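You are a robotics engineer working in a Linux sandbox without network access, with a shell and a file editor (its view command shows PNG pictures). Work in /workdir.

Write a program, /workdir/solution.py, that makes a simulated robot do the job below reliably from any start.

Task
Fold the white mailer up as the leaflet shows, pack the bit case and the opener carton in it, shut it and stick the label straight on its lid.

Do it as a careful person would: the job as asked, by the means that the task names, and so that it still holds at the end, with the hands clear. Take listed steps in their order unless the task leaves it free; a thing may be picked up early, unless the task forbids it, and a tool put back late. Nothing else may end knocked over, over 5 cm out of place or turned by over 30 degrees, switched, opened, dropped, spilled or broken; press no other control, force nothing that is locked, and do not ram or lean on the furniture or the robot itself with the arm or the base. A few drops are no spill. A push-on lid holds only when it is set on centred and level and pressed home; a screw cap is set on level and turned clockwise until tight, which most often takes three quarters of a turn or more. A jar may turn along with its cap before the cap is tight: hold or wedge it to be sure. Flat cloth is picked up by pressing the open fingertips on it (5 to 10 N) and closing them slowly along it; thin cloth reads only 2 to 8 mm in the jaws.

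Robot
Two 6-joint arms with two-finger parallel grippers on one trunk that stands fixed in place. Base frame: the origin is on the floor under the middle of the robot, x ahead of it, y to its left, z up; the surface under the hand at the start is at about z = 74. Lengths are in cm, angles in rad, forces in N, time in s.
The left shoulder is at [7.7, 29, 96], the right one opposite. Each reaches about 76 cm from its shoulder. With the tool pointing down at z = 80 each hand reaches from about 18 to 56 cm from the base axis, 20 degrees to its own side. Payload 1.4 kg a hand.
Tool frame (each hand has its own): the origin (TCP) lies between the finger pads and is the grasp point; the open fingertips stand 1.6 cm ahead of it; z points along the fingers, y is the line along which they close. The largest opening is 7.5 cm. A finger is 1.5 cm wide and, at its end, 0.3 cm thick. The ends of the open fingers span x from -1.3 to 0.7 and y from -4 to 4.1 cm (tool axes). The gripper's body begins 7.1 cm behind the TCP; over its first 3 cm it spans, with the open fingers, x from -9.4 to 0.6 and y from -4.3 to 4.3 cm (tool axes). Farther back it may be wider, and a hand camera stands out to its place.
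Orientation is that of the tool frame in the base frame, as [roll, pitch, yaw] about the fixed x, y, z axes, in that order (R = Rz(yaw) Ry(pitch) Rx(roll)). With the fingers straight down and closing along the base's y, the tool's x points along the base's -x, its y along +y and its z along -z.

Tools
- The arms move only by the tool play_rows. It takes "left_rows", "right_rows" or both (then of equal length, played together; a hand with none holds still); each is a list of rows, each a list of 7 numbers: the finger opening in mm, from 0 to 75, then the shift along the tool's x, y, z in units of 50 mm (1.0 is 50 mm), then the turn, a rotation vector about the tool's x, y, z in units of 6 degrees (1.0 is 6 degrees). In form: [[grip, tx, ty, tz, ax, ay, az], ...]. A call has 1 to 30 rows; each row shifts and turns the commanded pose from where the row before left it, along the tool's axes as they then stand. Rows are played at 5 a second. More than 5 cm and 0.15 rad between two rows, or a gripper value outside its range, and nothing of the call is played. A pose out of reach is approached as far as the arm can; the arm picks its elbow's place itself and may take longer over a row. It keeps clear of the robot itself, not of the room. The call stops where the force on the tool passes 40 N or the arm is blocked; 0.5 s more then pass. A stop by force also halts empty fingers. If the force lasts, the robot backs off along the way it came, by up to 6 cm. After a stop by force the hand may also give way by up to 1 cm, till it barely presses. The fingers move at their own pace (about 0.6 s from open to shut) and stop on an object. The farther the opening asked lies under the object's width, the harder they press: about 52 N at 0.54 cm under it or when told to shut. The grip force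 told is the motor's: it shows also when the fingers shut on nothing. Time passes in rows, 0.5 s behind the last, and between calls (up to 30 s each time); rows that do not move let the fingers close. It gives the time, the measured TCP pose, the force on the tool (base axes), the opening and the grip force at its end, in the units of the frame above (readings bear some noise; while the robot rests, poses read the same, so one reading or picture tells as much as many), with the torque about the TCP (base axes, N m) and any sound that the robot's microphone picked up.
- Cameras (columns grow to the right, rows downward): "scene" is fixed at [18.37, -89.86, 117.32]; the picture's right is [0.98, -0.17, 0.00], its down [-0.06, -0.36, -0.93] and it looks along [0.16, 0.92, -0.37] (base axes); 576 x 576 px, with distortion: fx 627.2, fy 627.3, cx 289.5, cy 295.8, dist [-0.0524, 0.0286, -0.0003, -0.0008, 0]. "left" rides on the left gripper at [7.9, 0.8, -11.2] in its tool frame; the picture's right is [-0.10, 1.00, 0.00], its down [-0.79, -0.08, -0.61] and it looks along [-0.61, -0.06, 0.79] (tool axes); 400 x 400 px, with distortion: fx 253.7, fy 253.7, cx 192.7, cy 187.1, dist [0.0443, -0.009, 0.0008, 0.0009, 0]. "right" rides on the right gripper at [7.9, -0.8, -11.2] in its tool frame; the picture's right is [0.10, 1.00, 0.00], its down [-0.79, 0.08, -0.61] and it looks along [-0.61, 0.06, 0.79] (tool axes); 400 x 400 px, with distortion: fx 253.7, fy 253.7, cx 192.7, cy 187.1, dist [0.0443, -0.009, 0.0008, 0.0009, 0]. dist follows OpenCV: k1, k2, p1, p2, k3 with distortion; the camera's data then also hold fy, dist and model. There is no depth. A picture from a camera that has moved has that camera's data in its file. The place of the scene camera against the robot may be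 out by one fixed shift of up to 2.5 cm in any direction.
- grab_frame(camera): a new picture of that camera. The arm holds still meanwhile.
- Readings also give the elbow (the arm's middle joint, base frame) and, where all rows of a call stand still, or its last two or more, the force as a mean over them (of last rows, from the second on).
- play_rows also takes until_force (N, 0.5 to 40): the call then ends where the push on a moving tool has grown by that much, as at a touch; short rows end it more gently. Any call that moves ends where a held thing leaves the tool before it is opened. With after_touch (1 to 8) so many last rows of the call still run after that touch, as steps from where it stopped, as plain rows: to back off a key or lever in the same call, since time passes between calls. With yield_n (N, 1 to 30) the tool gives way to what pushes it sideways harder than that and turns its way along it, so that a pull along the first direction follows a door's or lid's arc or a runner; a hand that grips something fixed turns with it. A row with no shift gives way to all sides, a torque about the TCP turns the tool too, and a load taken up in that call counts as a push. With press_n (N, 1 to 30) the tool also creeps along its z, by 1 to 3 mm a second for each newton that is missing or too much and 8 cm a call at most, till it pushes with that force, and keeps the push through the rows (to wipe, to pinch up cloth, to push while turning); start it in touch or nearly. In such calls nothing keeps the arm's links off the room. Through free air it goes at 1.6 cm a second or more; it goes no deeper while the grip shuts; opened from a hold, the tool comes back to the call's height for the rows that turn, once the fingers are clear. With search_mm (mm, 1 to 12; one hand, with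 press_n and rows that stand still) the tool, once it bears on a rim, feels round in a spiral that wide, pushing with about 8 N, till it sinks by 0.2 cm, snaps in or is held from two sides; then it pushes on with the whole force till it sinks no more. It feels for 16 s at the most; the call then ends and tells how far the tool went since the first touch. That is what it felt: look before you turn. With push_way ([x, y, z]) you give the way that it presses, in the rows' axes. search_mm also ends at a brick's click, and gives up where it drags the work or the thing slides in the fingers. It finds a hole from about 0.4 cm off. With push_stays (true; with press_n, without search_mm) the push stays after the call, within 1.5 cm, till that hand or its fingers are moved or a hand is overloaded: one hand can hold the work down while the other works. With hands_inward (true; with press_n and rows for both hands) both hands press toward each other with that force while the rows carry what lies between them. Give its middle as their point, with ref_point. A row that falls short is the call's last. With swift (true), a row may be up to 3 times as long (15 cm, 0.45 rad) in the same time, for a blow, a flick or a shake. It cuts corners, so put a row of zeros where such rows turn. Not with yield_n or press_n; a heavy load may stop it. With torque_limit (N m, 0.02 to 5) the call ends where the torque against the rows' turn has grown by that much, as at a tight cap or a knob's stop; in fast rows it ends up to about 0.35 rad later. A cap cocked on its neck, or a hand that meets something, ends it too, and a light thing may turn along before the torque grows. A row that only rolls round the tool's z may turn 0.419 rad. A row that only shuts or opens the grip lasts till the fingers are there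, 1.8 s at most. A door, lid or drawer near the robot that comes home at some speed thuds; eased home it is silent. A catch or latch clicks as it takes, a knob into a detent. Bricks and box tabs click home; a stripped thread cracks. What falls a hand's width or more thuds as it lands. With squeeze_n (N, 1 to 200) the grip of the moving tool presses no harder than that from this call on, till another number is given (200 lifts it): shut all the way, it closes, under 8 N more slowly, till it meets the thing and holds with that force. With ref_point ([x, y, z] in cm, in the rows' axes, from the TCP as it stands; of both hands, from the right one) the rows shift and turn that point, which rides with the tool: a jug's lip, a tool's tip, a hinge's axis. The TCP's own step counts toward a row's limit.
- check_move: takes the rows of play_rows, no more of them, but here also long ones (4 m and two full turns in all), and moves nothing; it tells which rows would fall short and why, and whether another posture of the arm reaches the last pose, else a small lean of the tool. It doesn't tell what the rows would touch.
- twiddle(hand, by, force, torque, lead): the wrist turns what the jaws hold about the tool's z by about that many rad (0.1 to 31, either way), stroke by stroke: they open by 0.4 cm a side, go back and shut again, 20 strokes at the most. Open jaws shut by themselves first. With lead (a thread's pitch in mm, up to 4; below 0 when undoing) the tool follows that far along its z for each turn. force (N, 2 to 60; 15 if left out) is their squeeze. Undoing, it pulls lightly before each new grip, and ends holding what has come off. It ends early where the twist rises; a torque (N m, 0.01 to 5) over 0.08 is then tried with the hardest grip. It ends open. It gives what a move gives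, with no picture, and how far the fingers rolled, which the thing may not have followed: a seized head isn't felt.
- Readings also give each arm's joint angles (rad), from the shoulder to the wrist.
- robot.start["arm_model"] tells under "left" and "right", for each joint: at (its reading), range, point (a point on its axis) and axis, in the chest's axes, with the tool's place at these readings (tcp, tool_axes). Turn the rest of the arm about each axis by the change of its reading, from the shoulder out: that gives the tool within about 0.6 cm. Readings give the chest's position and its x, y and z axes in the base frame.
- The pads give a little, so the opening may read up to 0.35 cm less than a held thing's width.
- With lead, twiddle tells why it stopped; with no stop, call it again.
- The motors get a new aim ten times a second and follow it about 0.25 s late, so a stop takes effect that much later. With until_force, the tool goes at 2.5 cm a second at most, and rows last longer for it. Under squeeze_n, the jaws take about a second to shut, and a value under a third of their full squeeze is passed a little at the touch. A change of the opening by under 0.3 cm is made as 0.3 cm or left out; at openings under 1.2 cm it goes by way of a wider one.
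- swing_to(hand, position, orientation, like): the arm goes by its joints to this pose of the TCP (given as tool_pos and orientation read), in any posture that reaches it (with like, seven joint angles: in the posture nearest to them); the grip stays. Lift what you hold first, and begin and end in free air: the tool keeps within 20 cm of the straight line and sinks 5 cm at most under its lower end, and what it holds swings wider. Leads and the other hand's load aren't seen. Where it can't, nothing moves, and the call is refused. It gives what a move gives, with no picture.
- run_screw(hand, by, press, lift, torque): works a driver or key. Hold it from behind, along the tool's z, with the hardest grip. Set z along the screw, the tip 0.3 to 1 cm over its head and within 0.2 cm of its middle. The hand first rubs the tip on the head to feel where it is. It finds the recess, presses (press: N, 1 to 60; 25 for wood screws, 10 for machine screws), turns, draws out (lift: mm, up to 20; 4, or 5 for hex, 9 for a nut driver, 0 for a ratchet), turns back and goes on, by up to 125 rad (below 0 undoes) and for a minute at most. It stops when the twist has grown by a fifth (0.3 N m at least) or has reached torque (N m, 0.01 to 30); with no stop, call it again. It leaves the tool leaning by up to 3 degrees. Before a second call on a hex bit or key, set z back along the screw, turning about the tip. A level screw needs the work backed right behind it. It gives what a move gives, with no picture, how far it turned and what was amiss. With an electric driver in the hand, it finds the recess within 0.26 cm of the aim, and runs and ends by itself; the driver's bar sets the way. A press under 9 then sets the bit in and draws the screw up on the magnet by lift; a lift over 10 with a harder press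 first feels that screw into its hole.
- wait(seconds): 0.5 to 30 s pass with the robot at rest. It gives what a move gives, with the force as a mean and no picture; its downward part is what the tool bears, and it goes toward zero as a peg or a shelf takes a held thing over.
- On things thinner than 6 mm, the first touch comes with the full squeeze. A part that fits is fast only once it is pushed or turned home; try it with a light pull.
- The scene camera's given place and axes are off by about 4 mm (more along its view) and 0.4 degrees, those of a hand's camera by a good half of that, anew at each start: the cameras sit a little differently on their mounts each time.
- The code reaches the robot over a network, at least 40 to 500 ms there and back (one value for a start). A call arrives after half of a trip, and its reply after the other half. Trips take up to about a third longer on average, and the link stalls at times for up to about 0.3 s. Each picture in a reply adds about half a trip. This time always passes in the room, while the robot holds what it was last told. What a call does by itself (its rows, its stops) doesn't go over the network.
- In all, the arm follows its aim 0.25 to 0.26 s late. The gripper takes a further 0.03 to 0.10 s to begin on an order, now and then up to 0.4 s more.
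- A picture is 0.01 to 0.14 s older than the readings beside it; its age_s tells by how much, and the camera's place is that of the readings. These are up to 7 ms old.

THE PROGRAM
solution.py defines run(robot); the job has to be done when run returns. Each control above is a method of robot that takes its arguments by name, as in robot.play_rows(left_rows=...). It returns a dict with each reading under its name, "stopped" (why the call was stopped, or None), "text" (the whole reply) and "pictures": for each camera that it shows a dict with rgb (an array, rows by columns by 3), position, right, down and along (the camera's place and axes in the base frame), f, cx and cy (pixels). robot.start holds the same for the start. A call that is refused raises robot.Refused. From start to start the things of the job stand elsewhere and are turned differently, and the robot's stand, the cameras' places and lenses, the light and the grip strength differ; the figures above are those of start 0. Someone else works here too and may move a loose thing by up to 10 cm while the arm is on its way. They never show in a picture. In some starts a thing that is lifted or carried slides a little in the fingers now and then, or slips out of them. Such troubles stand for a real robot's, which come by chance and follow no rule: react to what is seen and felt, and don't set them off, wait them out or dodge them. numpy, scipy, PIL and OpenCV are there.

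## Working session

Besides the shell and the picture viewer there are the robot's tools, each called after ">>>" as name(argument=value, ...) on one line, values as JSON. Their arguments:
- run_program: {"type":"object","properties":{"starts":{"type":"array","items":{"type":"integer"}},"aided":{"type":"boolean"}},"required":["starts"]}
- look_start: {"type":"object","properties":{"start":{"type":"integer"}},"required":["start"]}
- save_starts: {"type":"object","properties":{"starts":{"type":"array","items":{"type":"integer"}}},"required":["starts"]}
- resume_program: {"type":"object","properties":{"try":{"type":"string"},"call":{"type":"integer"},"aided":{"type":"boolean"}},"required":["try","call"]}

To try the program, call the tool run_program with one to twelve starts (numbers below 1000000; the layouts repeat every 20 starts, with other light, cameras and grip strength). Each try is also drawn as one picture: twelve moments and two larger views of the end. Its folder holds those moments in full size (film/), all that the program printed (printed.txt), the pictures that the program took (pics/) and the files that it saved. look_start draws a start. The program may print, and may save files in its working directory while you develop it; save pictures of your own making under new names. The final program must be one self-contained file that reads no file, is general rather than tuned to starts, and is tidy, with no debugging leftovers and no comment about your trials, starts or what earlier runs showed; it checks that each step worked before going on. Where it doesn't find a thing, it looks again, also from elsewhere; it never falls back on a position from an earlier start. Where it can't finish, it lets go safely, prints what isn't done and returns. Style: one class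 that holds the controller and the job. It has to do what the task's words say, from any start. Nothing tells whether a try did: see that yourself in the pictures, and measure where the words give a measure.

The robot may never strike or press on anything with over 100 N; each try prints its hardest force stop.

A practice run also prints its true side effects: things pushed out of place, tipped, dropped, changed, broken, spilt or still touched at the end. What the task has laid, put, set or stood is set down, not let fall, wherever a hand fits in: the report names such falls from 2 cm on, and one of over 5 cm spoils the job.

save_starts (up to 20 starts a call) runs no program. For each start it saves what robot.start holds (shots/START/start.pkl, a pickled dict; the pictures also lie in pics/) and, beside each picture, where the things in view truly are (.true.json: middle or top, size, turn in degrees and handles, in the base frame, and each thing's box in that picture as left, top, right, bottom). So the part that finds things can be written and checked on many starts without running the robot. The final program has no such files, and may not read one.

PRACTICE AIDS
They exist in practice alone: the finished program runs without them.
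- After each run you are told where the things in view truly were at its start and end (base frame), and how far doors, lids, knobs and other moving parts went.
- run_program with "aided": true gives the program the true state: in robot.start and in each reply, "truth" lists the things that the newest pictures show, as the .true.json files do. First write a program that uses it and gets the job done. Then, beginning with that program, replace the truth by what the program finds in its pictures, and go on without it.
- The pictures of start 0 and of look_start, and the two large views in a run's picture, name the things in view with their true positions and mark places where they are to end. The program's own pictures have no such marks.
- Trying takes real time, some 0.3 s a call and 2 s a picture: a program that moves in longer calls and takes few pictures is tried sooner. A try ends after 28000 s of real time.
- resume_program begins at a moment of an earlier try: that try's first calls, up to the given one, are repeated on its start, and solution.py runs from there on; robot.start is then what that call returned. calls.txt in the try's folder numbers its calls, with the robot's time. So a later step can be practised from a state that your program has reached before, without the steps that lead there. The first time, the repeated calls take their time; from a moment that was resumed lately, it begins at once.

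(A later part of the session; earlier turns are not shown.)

```bash
cd /workdir && cat src/2_vision.py
```

```text
# ---------------------------------------------------------------- pictures
# A shot is a picture's dict with the camera's place ('eye', 'axes') and maps of 'hue', 'green' and 'light',
# all three measured from the table's wood.

def project(shot, points):
    local = (points - shot['eye']) @ shot['axes']
    depth = np.maximum(local[..., 2], 1e-3)
    x, y = np.clip(local[..., 0] / depth, -2, 2), np.clip(local[..., 1] / depth, -2, 2)
    k1, k2, p1, p2, k3 = shot['dist']
    r2 = x * x + y * y
    radial = 1 + r2 * (k1 + r2 * (k2 + r2 * k3))
    return np.stack([shot['f'] * (x * radial + 2 * p1 * x * y + p2 * (r2 + 2 * x * x)) + shot['cx'],
                     shot['fy'] * (y * radial + 2 * p2 * x * y + p1 * (r2 + 2 * y * y)) + shot['cy']], -1)


def top_view(shot, image, xs, ys, height):
    """The image laid on a level plane; rows follow xs and columns ys. Unseen places are 0."""
    points = np.stack([*np.meshgrid(xs, ys, indexing='ij'), np.full((len(xs), len(ys)), TABLE + height)], -1)
    pixels = project(shot, points).astype(np.float32)
    return cv2.remap(image.astype(np.float32), pixels[..., 0], pixels[..., 1], cv2.INTER_LINEAR)


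def sample(image, pixels):
    return map_coordinates(image, [pixels[..., 1], pixels[..., 0]], order=1, cval=np.nan)


def shades(rgb):
    """Blueness, greenness and brightness, all logarithmic. Card is bluer than the table's wood."""
    smooth = cv2.GaussianBlur(rgb.astype(np.float32), (0, 0), 0.7) + 2
    return np.log(smooth[..., 2] / smooth[..., 0]), np.log(smooth[..., 1] / smooth[..., 0]), np.log(smooth.mean(2))


def wood_hue(shot, hue):
    """The hue of the table top, or None if too little of the table is in view."""
    xs, ys = np.arange(25, 60, 0.5), np.arange(-45, 45, 0.5)
    lit = top_view(shot, shot['light'], xs, ys, 0) > np.log(45)
    hues = top_view(shot, hue, xs, ys, 0)[lit]
    if len(hues) < 1000:
        return None
    return float(np.median(hues[hues < np.percentile(hues, 10) + 0.2]))


def card_votes(shot):
    """+1 where the picture shows card, -1 where it shows wood."""
    wood = (np.abs(shot['hue']) < 0.2) & (shot['light'] > -0.9)
    return ((shot['hue'] > 0.28) & (shot['light'] > -0.15)).astype(np.float32) - wood


def match_blank(shots, guess, span, turn):
    """The frame near the guess in which the flat blank best covers the card seen, and the cm² that agree."""
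    cell, half = 0.4, 32
    offsets = np.arange(-half - span, half + span, cell)
    votes = sum(top_view(shot, card_votes(shot), guess[0] + offsets, guess[1] + offsets, CARD) for shot in shots)
    best = (-np.inf, None)
    for yaw in guess[2] + np.arange(-turn, turn + 1, 2.0):
        blank = np.zeros((round(2 * half / cell),) * 2, np.uint8)
        for *_, outline in PANELS.values():
            corners = (outline @ rot_z(yaw)[:2, :2].T + half) / cell
            cv2.fillPoly(blank, [np.round(corners[:, ::-1] * 8).astype(np.int32)], 1, shift=3)
        template = 2 * blank.astype(np.float32) - cv2.dilate(blank, np.ones((11, 11), np.uint8))
        scores = cv2.matchTemplate(np.clip(votes, -1, 1), template, cv2.TM_CCORR) * cell ** 2
        row, column = np.unravel_index(scores.argmax(), scores.shape)
        if scores[row, column] > best[0]:
            best = scores[row, column], vec(guess[0] + row * cell - span, guess[1] + column * cell - span, yaw)
    return best[1], best[0]


def disc(size):
    return cv2.getStructuringElement(cv2.MORPH_ELLIPSE, (size, size))


def patches(shot, mask, height, trim, bridge):
    """Frame, length and width of each patch that the mask makes on a level plane.

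    Spurs under `trim` mm are cut off, and pieces less than `bridge` mm apart count as one.
    """
    xs, ys = np.arange(16, 72, 0.1), np.arange(-62, 62, 0.1)
    image = (top_view(shot, mask, xs, ys, height) > 0.5).astype(np.uint8)
    image = cv2.morphologyEx(image, cv2.MORPH_CLOSE, disc(9))
    cv2.fillPoly(image, cv2.findContours(image, cv2.RETR_EXTERNAL, cv2.CHAIN_APPROX_SIMPLE)[0], 1)
    image = cv2.morphologyEx(image, cv2.MORPH_OPEN, disc(trim))
    groups = cv2.connectedComponents(cv2.dilate(image, np.ones((bridge, bridge), np.uint8)))[1] * image
    found = []
    for group in np.flatnonzero(np.bincount(groups.ravel())[1:] > 500) + 1:
        (column, row), (wide, high), angle = cv2.minAreaRect(cv2.findNonZero((groups == group).astype(np.uint8)))
        frame = vec(xs[0] + row / 10, ys[0] + column / 10, wrap(90 * (wide > high) - angle, 180))
        found.append((frame, vec(max(wide, high), min(wide, high)) / 10 + 0.1))
    return found


def spot(shot, name):
    """The frame in which the shot shows the thing, and by how much its size there is off; None if unseen."""
    size = SIZES[name]
    if name == 'label':
        found = [patch for patch in patches(shot, (shot['hue'] > 0.2) & (shot['light'] > 0), LABEL_HEIGHT, 13, 1)
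                 if (top_view(shot, np.abs(shot['light'] + 2) < 1.5, *(patch[0][:2, None] + np.arange(-7, 8)),
                              LABEL_HEIGHT) > 0.5).mean() > 0.2]
    else:
        mask = shot['green'] > 0.4 if name == 'bit case' else shot['green'] < -0.27
        found = patches(shot, mask & (shot['light'] > -1.8), size[2] / 2, 3, 45)
    return min(((frame, max(*(size[:2] - seen), *(seen - size[:2]) / (1 + size[2]))) for frame, seen in found),
               key=lambda choice: choice[1], default=None)


# ---------------------------------------------------------------- fitting the mailer's edges to pictures
# A state gives the box frame ('x', 'y', 'yaw') and the angle of each panel that is folded.

def borders(outline):
    """Start, direction, length and outward normal of each side of a clockwise outline."""
    sides = np.roll(outline, -1, 0) - outline
    lengths = np.linalg.norm(sides, axis=1)
    directions = sides / lengths[:, None]
    return outline, directions, lengths, directions[:, ::-1] * (-1, 1)


def inside(outline, points):
    starts, _, _, normals = borders(outline)
    return (points @ normals.T <= (starts * normals).sum(1)).all(1)


def rim_samples():
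    """Points along the panels' borders in the flat blank: place, outward normal, panel, cut edge or crease."""
    rows = []
    for index, (*_, outline) in enumerate(PANELS.values()):
        for start, direction, length, normal in zip(*borders(outline)):
            count = int(length / 0.55) if length > 1 else 0
            rows += [(*(start + direction * length * (i + 0.5) / count), *normal, index) for i in range(count)]
    rows = np.array([row for row in rows if row[0] > -11.5 or abs(row[1]) > 1.4])
    beyond = rows[:, :2] + 0.1 * rows[:, 2:4]
    cut = ~np.any([inside(outline, beyond) for *_, outline in PANELS.values()], axis=0)
    return (np.c_[rows[:, :2], np.full(len(rows), CARD / 2)], np.c_[rows[:, 2:4], np.zeros(len(rows))],
            rows[:, 4].astype(int), cut)


RIM_POINTS, RIM_NORMALS, RIM_PANEL, RIM_CUT = rim_samples()


def frame_of(state):
    return vec(state['x'], state['y'], state['yaw'])


def placed_panels(state):
    """Turns and shifts from the flat blank to the base frame, in the order of PANELS."""
    turn, poses = rot_z(state['yaw']), panel_poses(state).values()
    return np.array([turn @ pose[0] for pose in poses]), to_base(frame_of(state), [pose[1] for pose in poses])


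def first_card(placed, eye, points):
    """How far along the line from the eye to each point the first panel is met (1 at the point)."""
    nearest = np.full(len(points), np.inf)
    for (*_, outline), turn, shift in zip(PANELS.values(), *placed):
        start, rays = (eye - shift) @ turn, (points - eye) @ turn
        part = (CARD / 2 - start[2]) / np.where(np.abs(rays[:, 2]) < 1e-9, 1e-9, rays[:, 2])
        met = (part > 0) & inside(outline, start[:2] + part[:, None] * rays[:, :2])
        nearest = np.where(met, np.minimum(nearest, part), nearest)
    return nearest


def visible_rim(state, shot):
    """The rim samples where the shot should show card ending: points, outward normals and panels."""
    placed = turns, shifts = placed_panels(state)
    turn = turns[RIM_PANEL]
    middles = np.einsum('nij,nj->ni', turn, RIM_POINTS) + shifts[RIM_PANEL]
    normals = np.einsum('nij,nj->ni', turn, RIM_NORMALS)
    sights = shot['eye'] - middles
    distances = np.linalg.norm(sights, axis=1)
    sights /= distances[:, None]
    facing = (turn[:, :, 2] * sights).sum(1)
    points = middles + turn[:, :, 2] * np.sign(facing)[:, None] * CARD / 2
    across = normals - sights * (normals * sights).sum(1)[:, None]
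    across /= np.linalg.norm(across, axis=1)[:, None]
    unhidden = first_card(placed, shot['eye'], points - 0.1 * across) > 1 - 0.15 / distances
    outermost = np.isinf(first_card(placed, shot['eye'], points + 0.4 * across))
    edge_shows = RIM_CUT & ((normals * sights).sum(1) * CARD * shot['f'] / distances > 0.8)
    keep = unhidden & (outermost | edge_shows) & (np.abs(facing) > 0.12)
    return points[keep], normals[keep], np.cross(turn[:, :, 2], normals)[keep], RIM_PANEL[keep]


def image_normals(shot, points, normals, tangents):
    """Pixels of the points, and the unit vectors that lead straight out over the edge in the picture."""
    pixels = project(shot, points)
    along = project(shot, points + 0.05 * tangents) - pixels
    out = along[:, ::-1] * (1, -1) / np.maximum(np.linalg.norm(along, axis=1), 1e-9)[:, None]
    return pixels, out * np.sign(((project(shot, points + 0.05 * normals) - pixels) * out).sum(1))[:, None]


def find_edges(shot, pixels, out, reach):
    """How far out from each pixel card ends, within reach; NaN where no such edge is seen."""
    offsets = np.arange(-reach - 2, reach + 2.1, 0.25)
    along = out[:, ::-1] * (1, -1)
    lines = pixels[:, None, None] + offsets[:, None, None] * out[:, None, None] \
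        + vec(-1, 0, 1)[:, None] * along[:, None, None]
    hue, light = sample(shot['hue'], lines).mean(2), sample(shot['light'], lines).mean(2)
    white = hue + 0.5 * light
    drop = white[:, 4:-12] - white[:, 12:-4]
    card = (hue[:, :-16] > 0.2) & (light[:, :-16] > -0.5)
    ends = (hue[:, :-16] - np.minimum(hue[:, 12:-4], hue[:, 16:]) > 0.1) & (light[:, 16:] > -1.2)
    peaks = (drop >= np.roll(drop, 1, 1)) & (drop > np.roll(drop, -1, 1)) & (drop > 0.1)
    peaks[:, [0, -1]] = False
    merit = np.where(card & ends & peaks, np.minimum(drop, 0.3) * (1 - 0.5 * np.abs(offsets[8:-8]) / reach), 0)
    return np.where(merit.max(1) > 0, offsets[8:-8][merit.argmax(1)], np.nan)


def levers(state, names, points, panels):
    """How each point moves per unit of each named value of the state."""
    turns, shifts = placed_panels(state)
    order = list(PANELS)
    moves = []
    for name in names:
        if name in ('x', 'y'):
            moves.append(np.tile(EX if name == 'x' else EY, (len(points), 1)))
        elif name == 'yaw':
            moves.append(np.radians(np.cross(EZ, points - to_base(frame_of(state), ORIGIN))))
        else:
            index, (_, point, direction, _) = order.index(name), PANELS[name]
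            carried = np.isin(panels, [order.index(panel) for panel in borne_by(name)])
            crease = turns[index] @ point + shifts[index]
            moves.append(np.radians(np.cross(turns[index] @ direction, points - crease)) * carried[:, None])
    return np.reshape(moves, (len(names), len(points), 3))


def borne_by(name):
    return [name] + [panel for child in PANELS if PANELS[child][0] == name for panel in borne_by(child)]


def fit_edges(shots, state, prior, spreads, camera_spread, reaches):
    """Adjust the values named in spreads, and the shots' cameras, till the mailer's rim lies on the edges seen.

    Returns the state, its covariance (the named values, then shift and turn of each camera)
    and, for each sample that found an edge, how many pixels it is left off by.
    """
    state, names = dict(state), list(spreads)
    sigma = np.r_[[spreads[name] for name in names], np.tile(np.repeat(camera_spread, 3), len(shots))]
    moved = np.r_[[state[name] - prior[name] for name in names], np.zeros(6 * len(shots))]
    for reach in reaches:
        slopes, misses = [], []
        for number, shot in enumerate(shots):
            points, normals, tangents, panels = visible_rim(state, shot)
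            pixels, out = image_normals(shot, points, normals, tangents)
            miss = find_edges(shot, pixels, out, reach)
            found = np.isfinite(miss)
            points, pixels, out = points[found], pixels[found], out[found]
            gradient = np.stack([((project(shot, points + 0.01 * axis) - pixels) * out).sum(1) / 0.01
                                 for axis in np.eye(3)], 1)
            block, first = np.zeros((len(points), len(sigma))), len(names) + 6 * number
            block[:, :len(names)] = (levers(state, names, points, panels[found]) * gradient).sum(2).T
            block[:, first:first + 6] = np.c_[-gradient, np.cross(gradient, points - shot['eye'])]
            slopes.append(block)
            misses.append(miss[found])
        slopes, misses, step = np.vstack(slopes), np.concatenate(misses), np.zeros(len(sigma))
        for _ in range(5):
            weights = 1 / (1 + ((misses - slopes @ step) / max(0.6, reach / 4)) ** 2)
            normal = slopes.T @ (slopes * weights[:, None]) + np.diag(sigma ** -2)
            step = np.linalg.solve(normal, slopes.T @ (weights * misses) - moved / sigma ** 2)
        moved += step
        for name, change in zip(names, step):
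            state[name] += change
        for shot, change in zip(shots, step[len(names):].reshape(-1, 6)):
            shot['eye'], shot['axes'] = shot['eye'] + change[:3], rotation(change[3:]) @ shot['axes']
    return state, np.linalg.inv(normal), misses - slopes @ step


def flat_state(frame):
    return dict(dict.fromkeys(PANELS, 0.0), x=frame[0], y=frame[1], yaw=frame[2])


def locate_camera(shot, guess):
    """The camera's place and axes in the flat blank's frame, and their covariance; None if the fit is poor."""
    frame, _ = match_blank([shot], guess, 12, 12)
    shot = dict(shot, eye=to_frame(frame, shot['eye']) + TABLE * EZ, axes=rot_z(-frame[2]) @ shot['axes'])
    state = flat_state(ORIGIN)
    _, covariance, misses = fit_edges([shot], state, state, {}, (3, 0.15), (12, 8, 5, 3, 2, 2))
    if (np.abs(misses) < 0.7).sum() < max(40, 0.7 * len(misses)):
        return None
    return shot['eye'] - TABLE * EZ, shot['axes'], covariance


# ---------------------------------------------------------------- calibration

SCENE_SPREAD = np.r_[[1.5] * 3, [0.01] * 3]
POSE_SCATTER = np.diag(np.r_[[0.07] * 3, [0.003] * 3] ** 2)


def camera_pose(mount, errors):
    """Place and axes of a camera, from its mount as read with a picture and the errors of what carries it."""
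    if mount['camera'] == 'scene':
        return mount['eye'] + errors[:3], rotation(errors[3:]) @ mount['axes']
    tcp, axes = true_pose(mount['camera'], mount['joints'], mount['torques'], errors)
    return tcp + axes @ (mount['eye'] + errors[6:9]), axes @ rotation(errors[9:12]) @ mount['axes']


def calibrate(sightings, errors, frames):
    """The errors of the arms and cameras, and the blank's frames, that best explain the sightings.

    A sighting is (mount, index of the frame, result of locate_camera). Also returns each one's misfit.
    """
    spreads = {LEFT: ERROR_SPREAD, RIGHT: ERROR_SPREAD, 'scene': SCENE_SPREAD}
    sigma = np.concatenate(list(spreads.values()))
    cuts = np.cumsum([len(spread) for spread in spreads.values()])
    whiteners = [np.linalg.inv(np.linalg.cholesky(seen[2] + POSE_SCATTER)) for *_, seen in sightings]

    def unpack(x):
        return dict(zip(spreads, np.split(x[:cuts[-1]] * sigma, cuts))), x[cuts[-1]:].reshape(-1, 3)

    def misfits(x):
        errors, frames = unpack(x)
        rows = []
        for (mount, index, seen), whitener in zip(sightings, whiteners):
            eye, axes = camera_pose(mount, errors[mount['camera']])
            turn = rotation_vector(rot_z(-frames[index][2]) @ axes @ seen[1].T)
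            rows.append(whitener @ np.r_[to_frame(frames[index], eye) - seen[0], turn])
        return np.array(rows)

    x = np.r_[np.concatenate([errors[camera] for camera in spreads]) / sigma, np.ravel(frames)]
    pull = np.diag(np.r_[np.ones(cuts[-1]), np.full(3 * len(frames), 1e-3)])
    centre = np.r_[np.zeros(cuts[-1]), np.ravel(frames)]
    for _ in range(3):
        start, base = x, misfits(x)
        slopes = np.stack([(misfits(x + 1e-3 * unit) - base) / 1e-3 for unit in np.eye(len(x))], -1)
        weights = np.ones(len(base))
        for _ in range(10):
            weighted = (slopes * weights[:, None, None]).reshape(-1, len(x)).T
            x = start - np.linalg.solve(weighted @ slopes.reshape(-1, len(x)) + pull,
                                        weighted @ base.ravel() + pull @ (start - centre))
            misfit = np.linalg.norm(base + slopes @ (x - start), axis=1)
            weights = 1 / (1 + (misfit / 5) ** 2) ** 2
    return *unpack(x), misfit
```

```bash
cd /workdir && cat src/3_control.py
```

```text
# ---------------------------------------------------------------- the job

# Left-hand poses (point, yaw, pitch, roll) from which the flat blank is seen; the right hand mirrors them.
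WIDE_STATIONS = [((11, 12, 13), 10, 10, 0), ((-4, 20, 16), 5, 0, -55), ((-4, 15, 17), -40, 40, 5),
                 ((4, 24, 15), -50, 55, 0), ((12, 16, 13), -105, 0, 10)]
CLOSE_STATIONS = [((0, 12, 7), -100, 25, -20), ((14, 17, 10), -105, -10, 0), ((12, 9, 10), -110, 40, 5),
                  ((-8, 21, 20), -60, 40, 20), ((7, 10, 6), -30, 50, 15), ((6, 15, 9), 20, 65, -5),
                  ((7, 7, 10), 25, 45, -60), ((-10, 7, 11), 5, -10, -45)]
LOOKOUT = ((-1, 21, 15), -70, 25, 0)
PARKED = ((-3, 36, 18), -60, 30, 0)

# Where the mailer stands for the front and back walls and the left side, for the right side, and afterwards.
FIRST_PLACE, SECOND_PLACE, TUCK_PLACE, LAST_PLACE = vec(39, 3, 8), vec(38, 16.5, 0), vec(37, 3, 0), vec(39, 9, 7)

# Grip force for what is packed, in the order of packing, and how far onto the label the fingers reach.
ITEMS = {'bit case': 20, 'opener carton': 10}
LABEL_GRIP = 1.5


class MailerJob:
    def __init__(self, robot):
        self.robot = robot
        self.reading = robot.start
        self.errors = {LEFT: np.zeros(24), RIGHT: np.zeros(24), 'scene': np.zeros(6)}
        self.sightings, self.blank_frames = [], []
        self.wood_hues = {camera: [] for camera in self.errors}
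        self.box = ORIGIN.copy()
        self.folds = dict.fromkeys(PANELS, 0.0)
        self.items = {}
        self.grips = {hand: 10 * self.opening(hand) for hand in HANDS}
        self.commanded, self.aims = {}, {}
        for hand in HANDS:
            self.rest(hand)

    # ------------------------------------------------------------ controller

    @staticmethod
    def expect(condition, complaint):
        if not condition:
            raise RuntimeError(complaint)

    def opening(self, hand):
        return self.reading[f'{hand}_opening']

    def read_pose(self, hand):
        return (vec(*self.reading[f'{hand}_tool_pos']),
                Rotation.from_euler('xyz', self.reading[f'{hand}_orientation']).as_matrix())

    def corrected(self, hand, tcp, axes):
        q = inverse(hand, tcp, axes)[0]
        return true_pose(hand, q, gravity_torques(hand, q), self.errors[hand])

    def tip(self, hand, frame=None):
        """The way at which the hand is, in the given frame or the box frame."""
        frame = self.box if frame is None else frame
        tcp, axes = self.corrected(hand, *self.read_pose(hand))
        return to_frame(frame, tcp + axes @ TIP), rot_z(-frame[2]) @ axes

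    def aim(self, hand, frame=None):
        """The way to which the hand was last sent, without its force."""
        frame = self.box if frame is None else frame
        return to_frame(frame, self.aims[hand][0]), rot_z(-frame[2]) @ self.aims[hand][1]

    def rest(self, hand):
        """Take the place where the hand is as the start of its next move."""
        self.commanded[hand] = self.read_pose(hand)
        self.aims[hand] = way_to_base(ORIGIN, self.tip(hand, ORIGIN))

    def command_for(self, hand, tip, axes, force):
        """The pose to ask for so that the soft, misreading arm stands at the tip pose and exerts the force."""
        goal = tip - axes @ TIP
        tcp, turn = goal, axes
        for _ in range(3):
            got = self.corrected(hand, tcp, turn)
            tcp, turn = tcp + goal - got[0], axes @ got[1].T @ turn
        if not force.any():
            return tcp, turn
        q = inverse(hand, tcp, turn)[0]
        _, _, points, directions = forward(hand, q)
        torques = np.cross(directions, tcp + turn @ TIP - points) @ force / 100
        return forward(hand, q + torques / JOINT_STIFFNESS)[:2]

    def slack(self, hand, ways, frame):
        """How far (rad) the joints stay from their limits at these ways; less if the hand nears the trunk."""
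        poses = [self.command_for(hand, *way_to_base(frame, way)) for way in ways]
        return min(min(inverse(hand, *pose)[1], trunk_gap(*pose) / 12) for pose in poses)

    def rows_to(self, poses):
        """Rows for each hand that lead from its commanded pose to the given one."""
        gaps = np.array([gap(self.commanded[hand], pose) for hand, pose in poses.items()])
        count = int((gaps / (4.9, 0.147)).max()) + 1
        rows = {hand: [] for hand in poses}
        for hand, pose in poses.items():
            first = last = self.commanded[hand]
            for i in range(count):
                now = blend(first, pose, (i + 1) / count)
                shift, turn = (now[0] - last[0]) @ last[1], rotation_vector(last[1].T @ now[1])
                rows[hand].append(np.r_[self.grips[hand], shift / 5, np.degrees(turn) / 6].tolist())
                last = now
            self.commanded[hand] = pose
        return rows

    def play(self, path, **options):
        """Play a list of {hand: pose}. Returns why it stopped early, or None."""
        parts = [self.rows_to(poses) for poses in path]
        rows = {hand: [row for part in parts for row in part[hand]] for hand in path[0]}
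        for first in range(0, max(map(len, rows.values())), 30):
            self.reading = self.robot.play_rows(
                **{f'{hand}_rows': rows[hand][first:first + 30] for hand in rows}, **options)
            stop = self.reading['stopped'] or ('out of reach' if 'out of reach' in self.reading['text'] else None)
            if stop:
                for hand in rows:
                    self.rest(hand)
                return str(stop)
        return None

    def move(self, routes, grip=None, step=2.5, free=False, frame=None, **options):
        """Take the hands through their ways together; a shorter route waits at its end.

        After a move through free air, part of the lag that is left is made up in the next move.
        """
        frame = self.box if frame is None else frame
        path = []
        for leg in range(max(map(len, routes.values()))):
            goals = {hand: way_to_base(frame, ways[min(leg, len(ways) - 1)]) for hand, ways in routes.items()}
            count = 1
            for hand, goal in goals.items():
                distance, turn = gap(self.aims[hand], goal)
                load = np.linalg.norm(goal[2] - self.aims[hand][2])
                count = max(count, *np.ceil([distance / step, (turn + 0.012 * load) / 0.12, load / 5]).astype(int))
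            path += [{hand: self.command_for(hand, *blend(self.aims[hand], goal, (i + 1) / count))
                      for hand, goal in goals.items()} for i in range(count)]
            self.aims.update(goals)
        if grip is not None:
            self.grips.update(dict.fromkeys(routes, float(np.clip(grip, 0, 75))))
        stop = self.play(path, **options)
        if stop and 'held thing' in stop:
            return self.move({hand: ways[-1:] for hand, ways in routes.items()}, grip, step, free, frame, **options)
        self.expect(not stop or (free and stop == 'out of reach'), f'a move was stopped ({stop})')
        if free:
            for hand in routes:
                self.commanded[hand] = blend(self.commanded[hand], self.read_pose(hand), 0.6)

    def go(self, hand, *ways, **options):
        self.move({hand: ways}, **options)

    def both(self, route, **options):
        self.move({hand: route(hand) for hand in HANDS}, **options)

    def swing(self, hand, way, frame=None):
        """Ways from the hand's aim to the given way that are straight in joint space and do not dip."""
        frame = self.box if frame is None else frame
        ends = self.aims[hand], way_to_base(frame, way)
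        q = [inverse(hand, end[0] - end[1] @ TIP, end[1])[0] for end in ends]
        ways = []
        for part in (0.25, 0.5, 0.75):
            tcp, axes = forward(hand, q[0] + part * (q[1] - q[0]))[:2]
            tip = tcp + axes @ TIP
            tip[2] = max(tip[2], min(ends[0][0][2], ends[1][0][2]))
            ways.append((to_frame(frame, tip), rot_z(-frame[2]) @ axes))
        return ways + [way]

    def fly(self, hand, *ways, frame=None, **options):
        """A free move to the first way by the joints, and on through the others."""
        self.go(hand, *self.swing(hand, ways[0], frame), *ways[1:], frame=frame, **{'step': 4, 'free': True, **options})

    def set_grip(self, grip, *hands, **options):
        self.grips.update(dict.fromkeys(hands, float(np.clip(grip, 0, 75))))
        self.play([{hand: self.commanded[hand] for hand in hands}], **options)

    def holds(self, hand, least=0.12, most=0.45):
        return self.grips[hand] == 0 and least <= self.opening(hand) <= most

    def pinch(self, hand, what, least=0.12, most=0.45, **options):
        self.set_grip(0, hand, **options)
        self.expect(self.holds(hand, least, most), f'the {hand} hand missed {what}')

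    def press(self, hand, ways, force, **options):
        """Come down on the last of the ways, feel the height there and bear on it."""
        *approach, way = ways
        self.go(hand, *approach, shifted(way, z=1.5), free=True, **options)
        self.go(hand, shifted(way, z=-0.4), step=0.7)
        felt = shifted(way, z=self.tip(hand)[0][2] - way[0][2])
        self.go(hand, pushing(felt, force))
        missing = force - self.reading[f'{hand}_contact_force'][2]
        if missing > 6:
            self.go(hand, pushing(felt, force + min(missing, 12) - 3))

    def wait(self, seconds):
        self.reading = self.robot.wait(seconds=seconds)

    # ------------------------------------------------------------ seeing

    def develop(self, camera, picture):
        """The shot for a picture taken at the present readings."""
        left, _, right = np.linalg.svd(np.c_[picture['right'], picture['down'], picture['along']])
        mount = {'camera': camera, 'eye': vec(*picture['position']), 'axes': left @ right}
        if camera in HANDS:
            tcp, axes = self.read_pose(camera)
            q = inverse(camera, tcp, axes)[0]
            mount.update(eye=(mount['eye'] - tcp) @ axes, axes=axes.T @ mount['axes'],
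                         joints=q, torques=gravity_torques(camera, q))
        shot = {'fy': picture['f'], 'dist': np.zeros(5), **picture, 'mount': mount}
        shot['eye'], shot['axes'] = camera_pose(mount, self.errors[camera])
        hue, shot['green'], shot['light'] = shades(picture['rgb'])
        hues, wood = self.wood_hues[camera], wood_hue(shot, hue)
        if wood is not None and len(hues) < 9:
            hues.append(wood)
        shot['hue'] = hue - (np.median(hues) if hues else -0.4)
        table = (np.abs(shot['hue']) < 0.12) & (shot['light'] > np.log(35))
        for shade, usual in (('green', -0.2), ('light', np.log(110))):
            shot[shade] -= np.median(shot[shade][table]) if table.sum() > 500 else usual
        return shot

    def shoot(self, camera):
        return self.develop(camera, self.robot.grab_frame(camera=camera)['pictures'][camera])

    def withdraw(self, *hands, to=LOOKOUT):
        """Open the hands and take them to where their cameras overlook the mailer."""
        self.move({hand: self.swing(hand, sided(hand, *to)) for hand in hands}, grip=75, step=4, free=True)

    def look(self, spreads=None, cameras=(LEFT, RIGHT, 'scene')):
        """Bring the box frame, and the folds named in spreads, up to date."""
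        raise NotImplementedError

    def look_flat(self):
        """Find the flat blank again near where it was."""
        self.withdraw(*HANDS)
        shots = [self.shoot(camera) for camera in self.errors]
        frame, area = match_blank(shots, self.box, 16, 24)
        if area > 800:
            self.box = frame
        else:
            self.find_blank()
            shots = [self.shoot(camera) for camera in self.errors]
        state = flat_state(self.box)
        self.box = frame_of(fit_edges(shots, state, state, {'x': 2, 'y': 2, 'yaw': 4}, (0.15, 0.005), (8, 5, 3, 2))[0])

    def find_blank(self, shots=None):
        """Search the whole table for the flat blank, if need be from several places."""
        for stand in (None, ((26, 22, 22), -25, 5, 0), ((30, 34, 18), -60, 20, 0), ((34, 12, 24), 0, -5, 0)):
            if stand:
                self.both(lambda hand: self.swing(hand, sided(hand, *stand), ORIGIN),
                          grip=75, step=4, free=True, frame=ORIGIN)
            if stand or not shots:
                shots = [self.shoot(camera) for camera in self.errors]
            frame, area = match_blank(shots, vec(35, -5, 0), 28, 60)
            if area > 800:
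                self.box = frame
                return
        self.expect(False, 'the flat mailer was not found')

    def survey(self, stations):
        """Look at the flat blank from the stations and calibrate arms and cameras on it."""
        index = len(self.blank_frames)
        frame = vec(np.clip(self.box[0], 30, 36), np.clip(self.box[1], -8, 8), 0)
        shots = []
        for number, station in enumerate(stations):
            self.both(lambda hand: self.swing(hand, sided(hand, *station), frame),
                      grip=75, step=4, free=True, frame=frame)
            shots += [self.shoot(camera) for camera in (self.errors if number == 1 else HANDS)]
        errors, frames = self.errors, self.blank_frames + [self.box]
        for _ in range(2):
            sightings = []
            for shot in shots:
                shot['eye'], shot['axes'] = camera_pose(shot['mount'], errors[shot['mount']['camera']])
                seen = locate_camera(shot, frames[-1])
                if seen:
                    sightings.append((shot['mount'], index, seen))
            errors, frames, misfits = calibrate(self.sightings + sightings, errors, frames)
        for hand in HANDS:
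            good = sum(mount['camera'] == hand and misfit < 7
                       for (mount, *_), misfit in zip(sightings, misfits[len(self.sightings):]))
            self.expect(good >= 0.7 * len(stations), 'the pictures of the flat mailer do not agree')
        self.sightings += sightings
        self.errors, self.blank_frames, self.box = errors, list(frames), frames[-1].copy()
        for hand in HANDS:
            self.aims[hand] = way_to_base(ORIGIN, self.tip(hand, ORIGIN))

    def overlook(self, hand, point, distance):
        """The way, in the base frame, from which the hand's camera best looks down on the point."""
        def way(yaw, pitch):
            axes = tool(yaw, pitch)
            return point - axes @ (3.5 - 0.3 * distance, 0, distance), axes

        def merit(choice):
            return min(self.slack(hand, [way(*choice)], ORIGIN), 0.25) - abs(choice[1] + 15) / 400 - abs(choice[0]) / 3000

        return way(*max(itertools.product(range(-60, 61, 20), range(-15, 46, 10)), key=merit))

    def find(self, hand, name, near=None):
        """Look for a thing on the hand's side of the table, and again from close above till it is seen whole."""
        height = LABEL_HEIGHT if name == 'label' else 0
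        places = [vec(x, SIDE[hand] * y, height) for x, y in ((42, 34), (34, 24), (52, 26), (48, 44), (32, 42))]
        for place in ([] if near is None else [vec(*near[:2], height)]) + places:
            distance = 12 if near is not None and (place[:2] == near[:2]).all() else 22 - height
            for _ in range(4):
                self.fly(hand, self.overlook(hand, place, distance), grip=75, frame=ORIGIN)
                seen = spot(self.shoot(hand), name)
                if not seen or seen[1] > 9 or SIDE[hand] * seen[0][1] < 0:
                    break
                if seen[1] < 1 and np.linalg.norm(seen[0][:2] - place[:2]) < 4 and distance == 12:
                    return seen[0]
                place, distance = vec(*seen[0][:2], height), 12
        self.expect(False, f'the {name} was not found')
```

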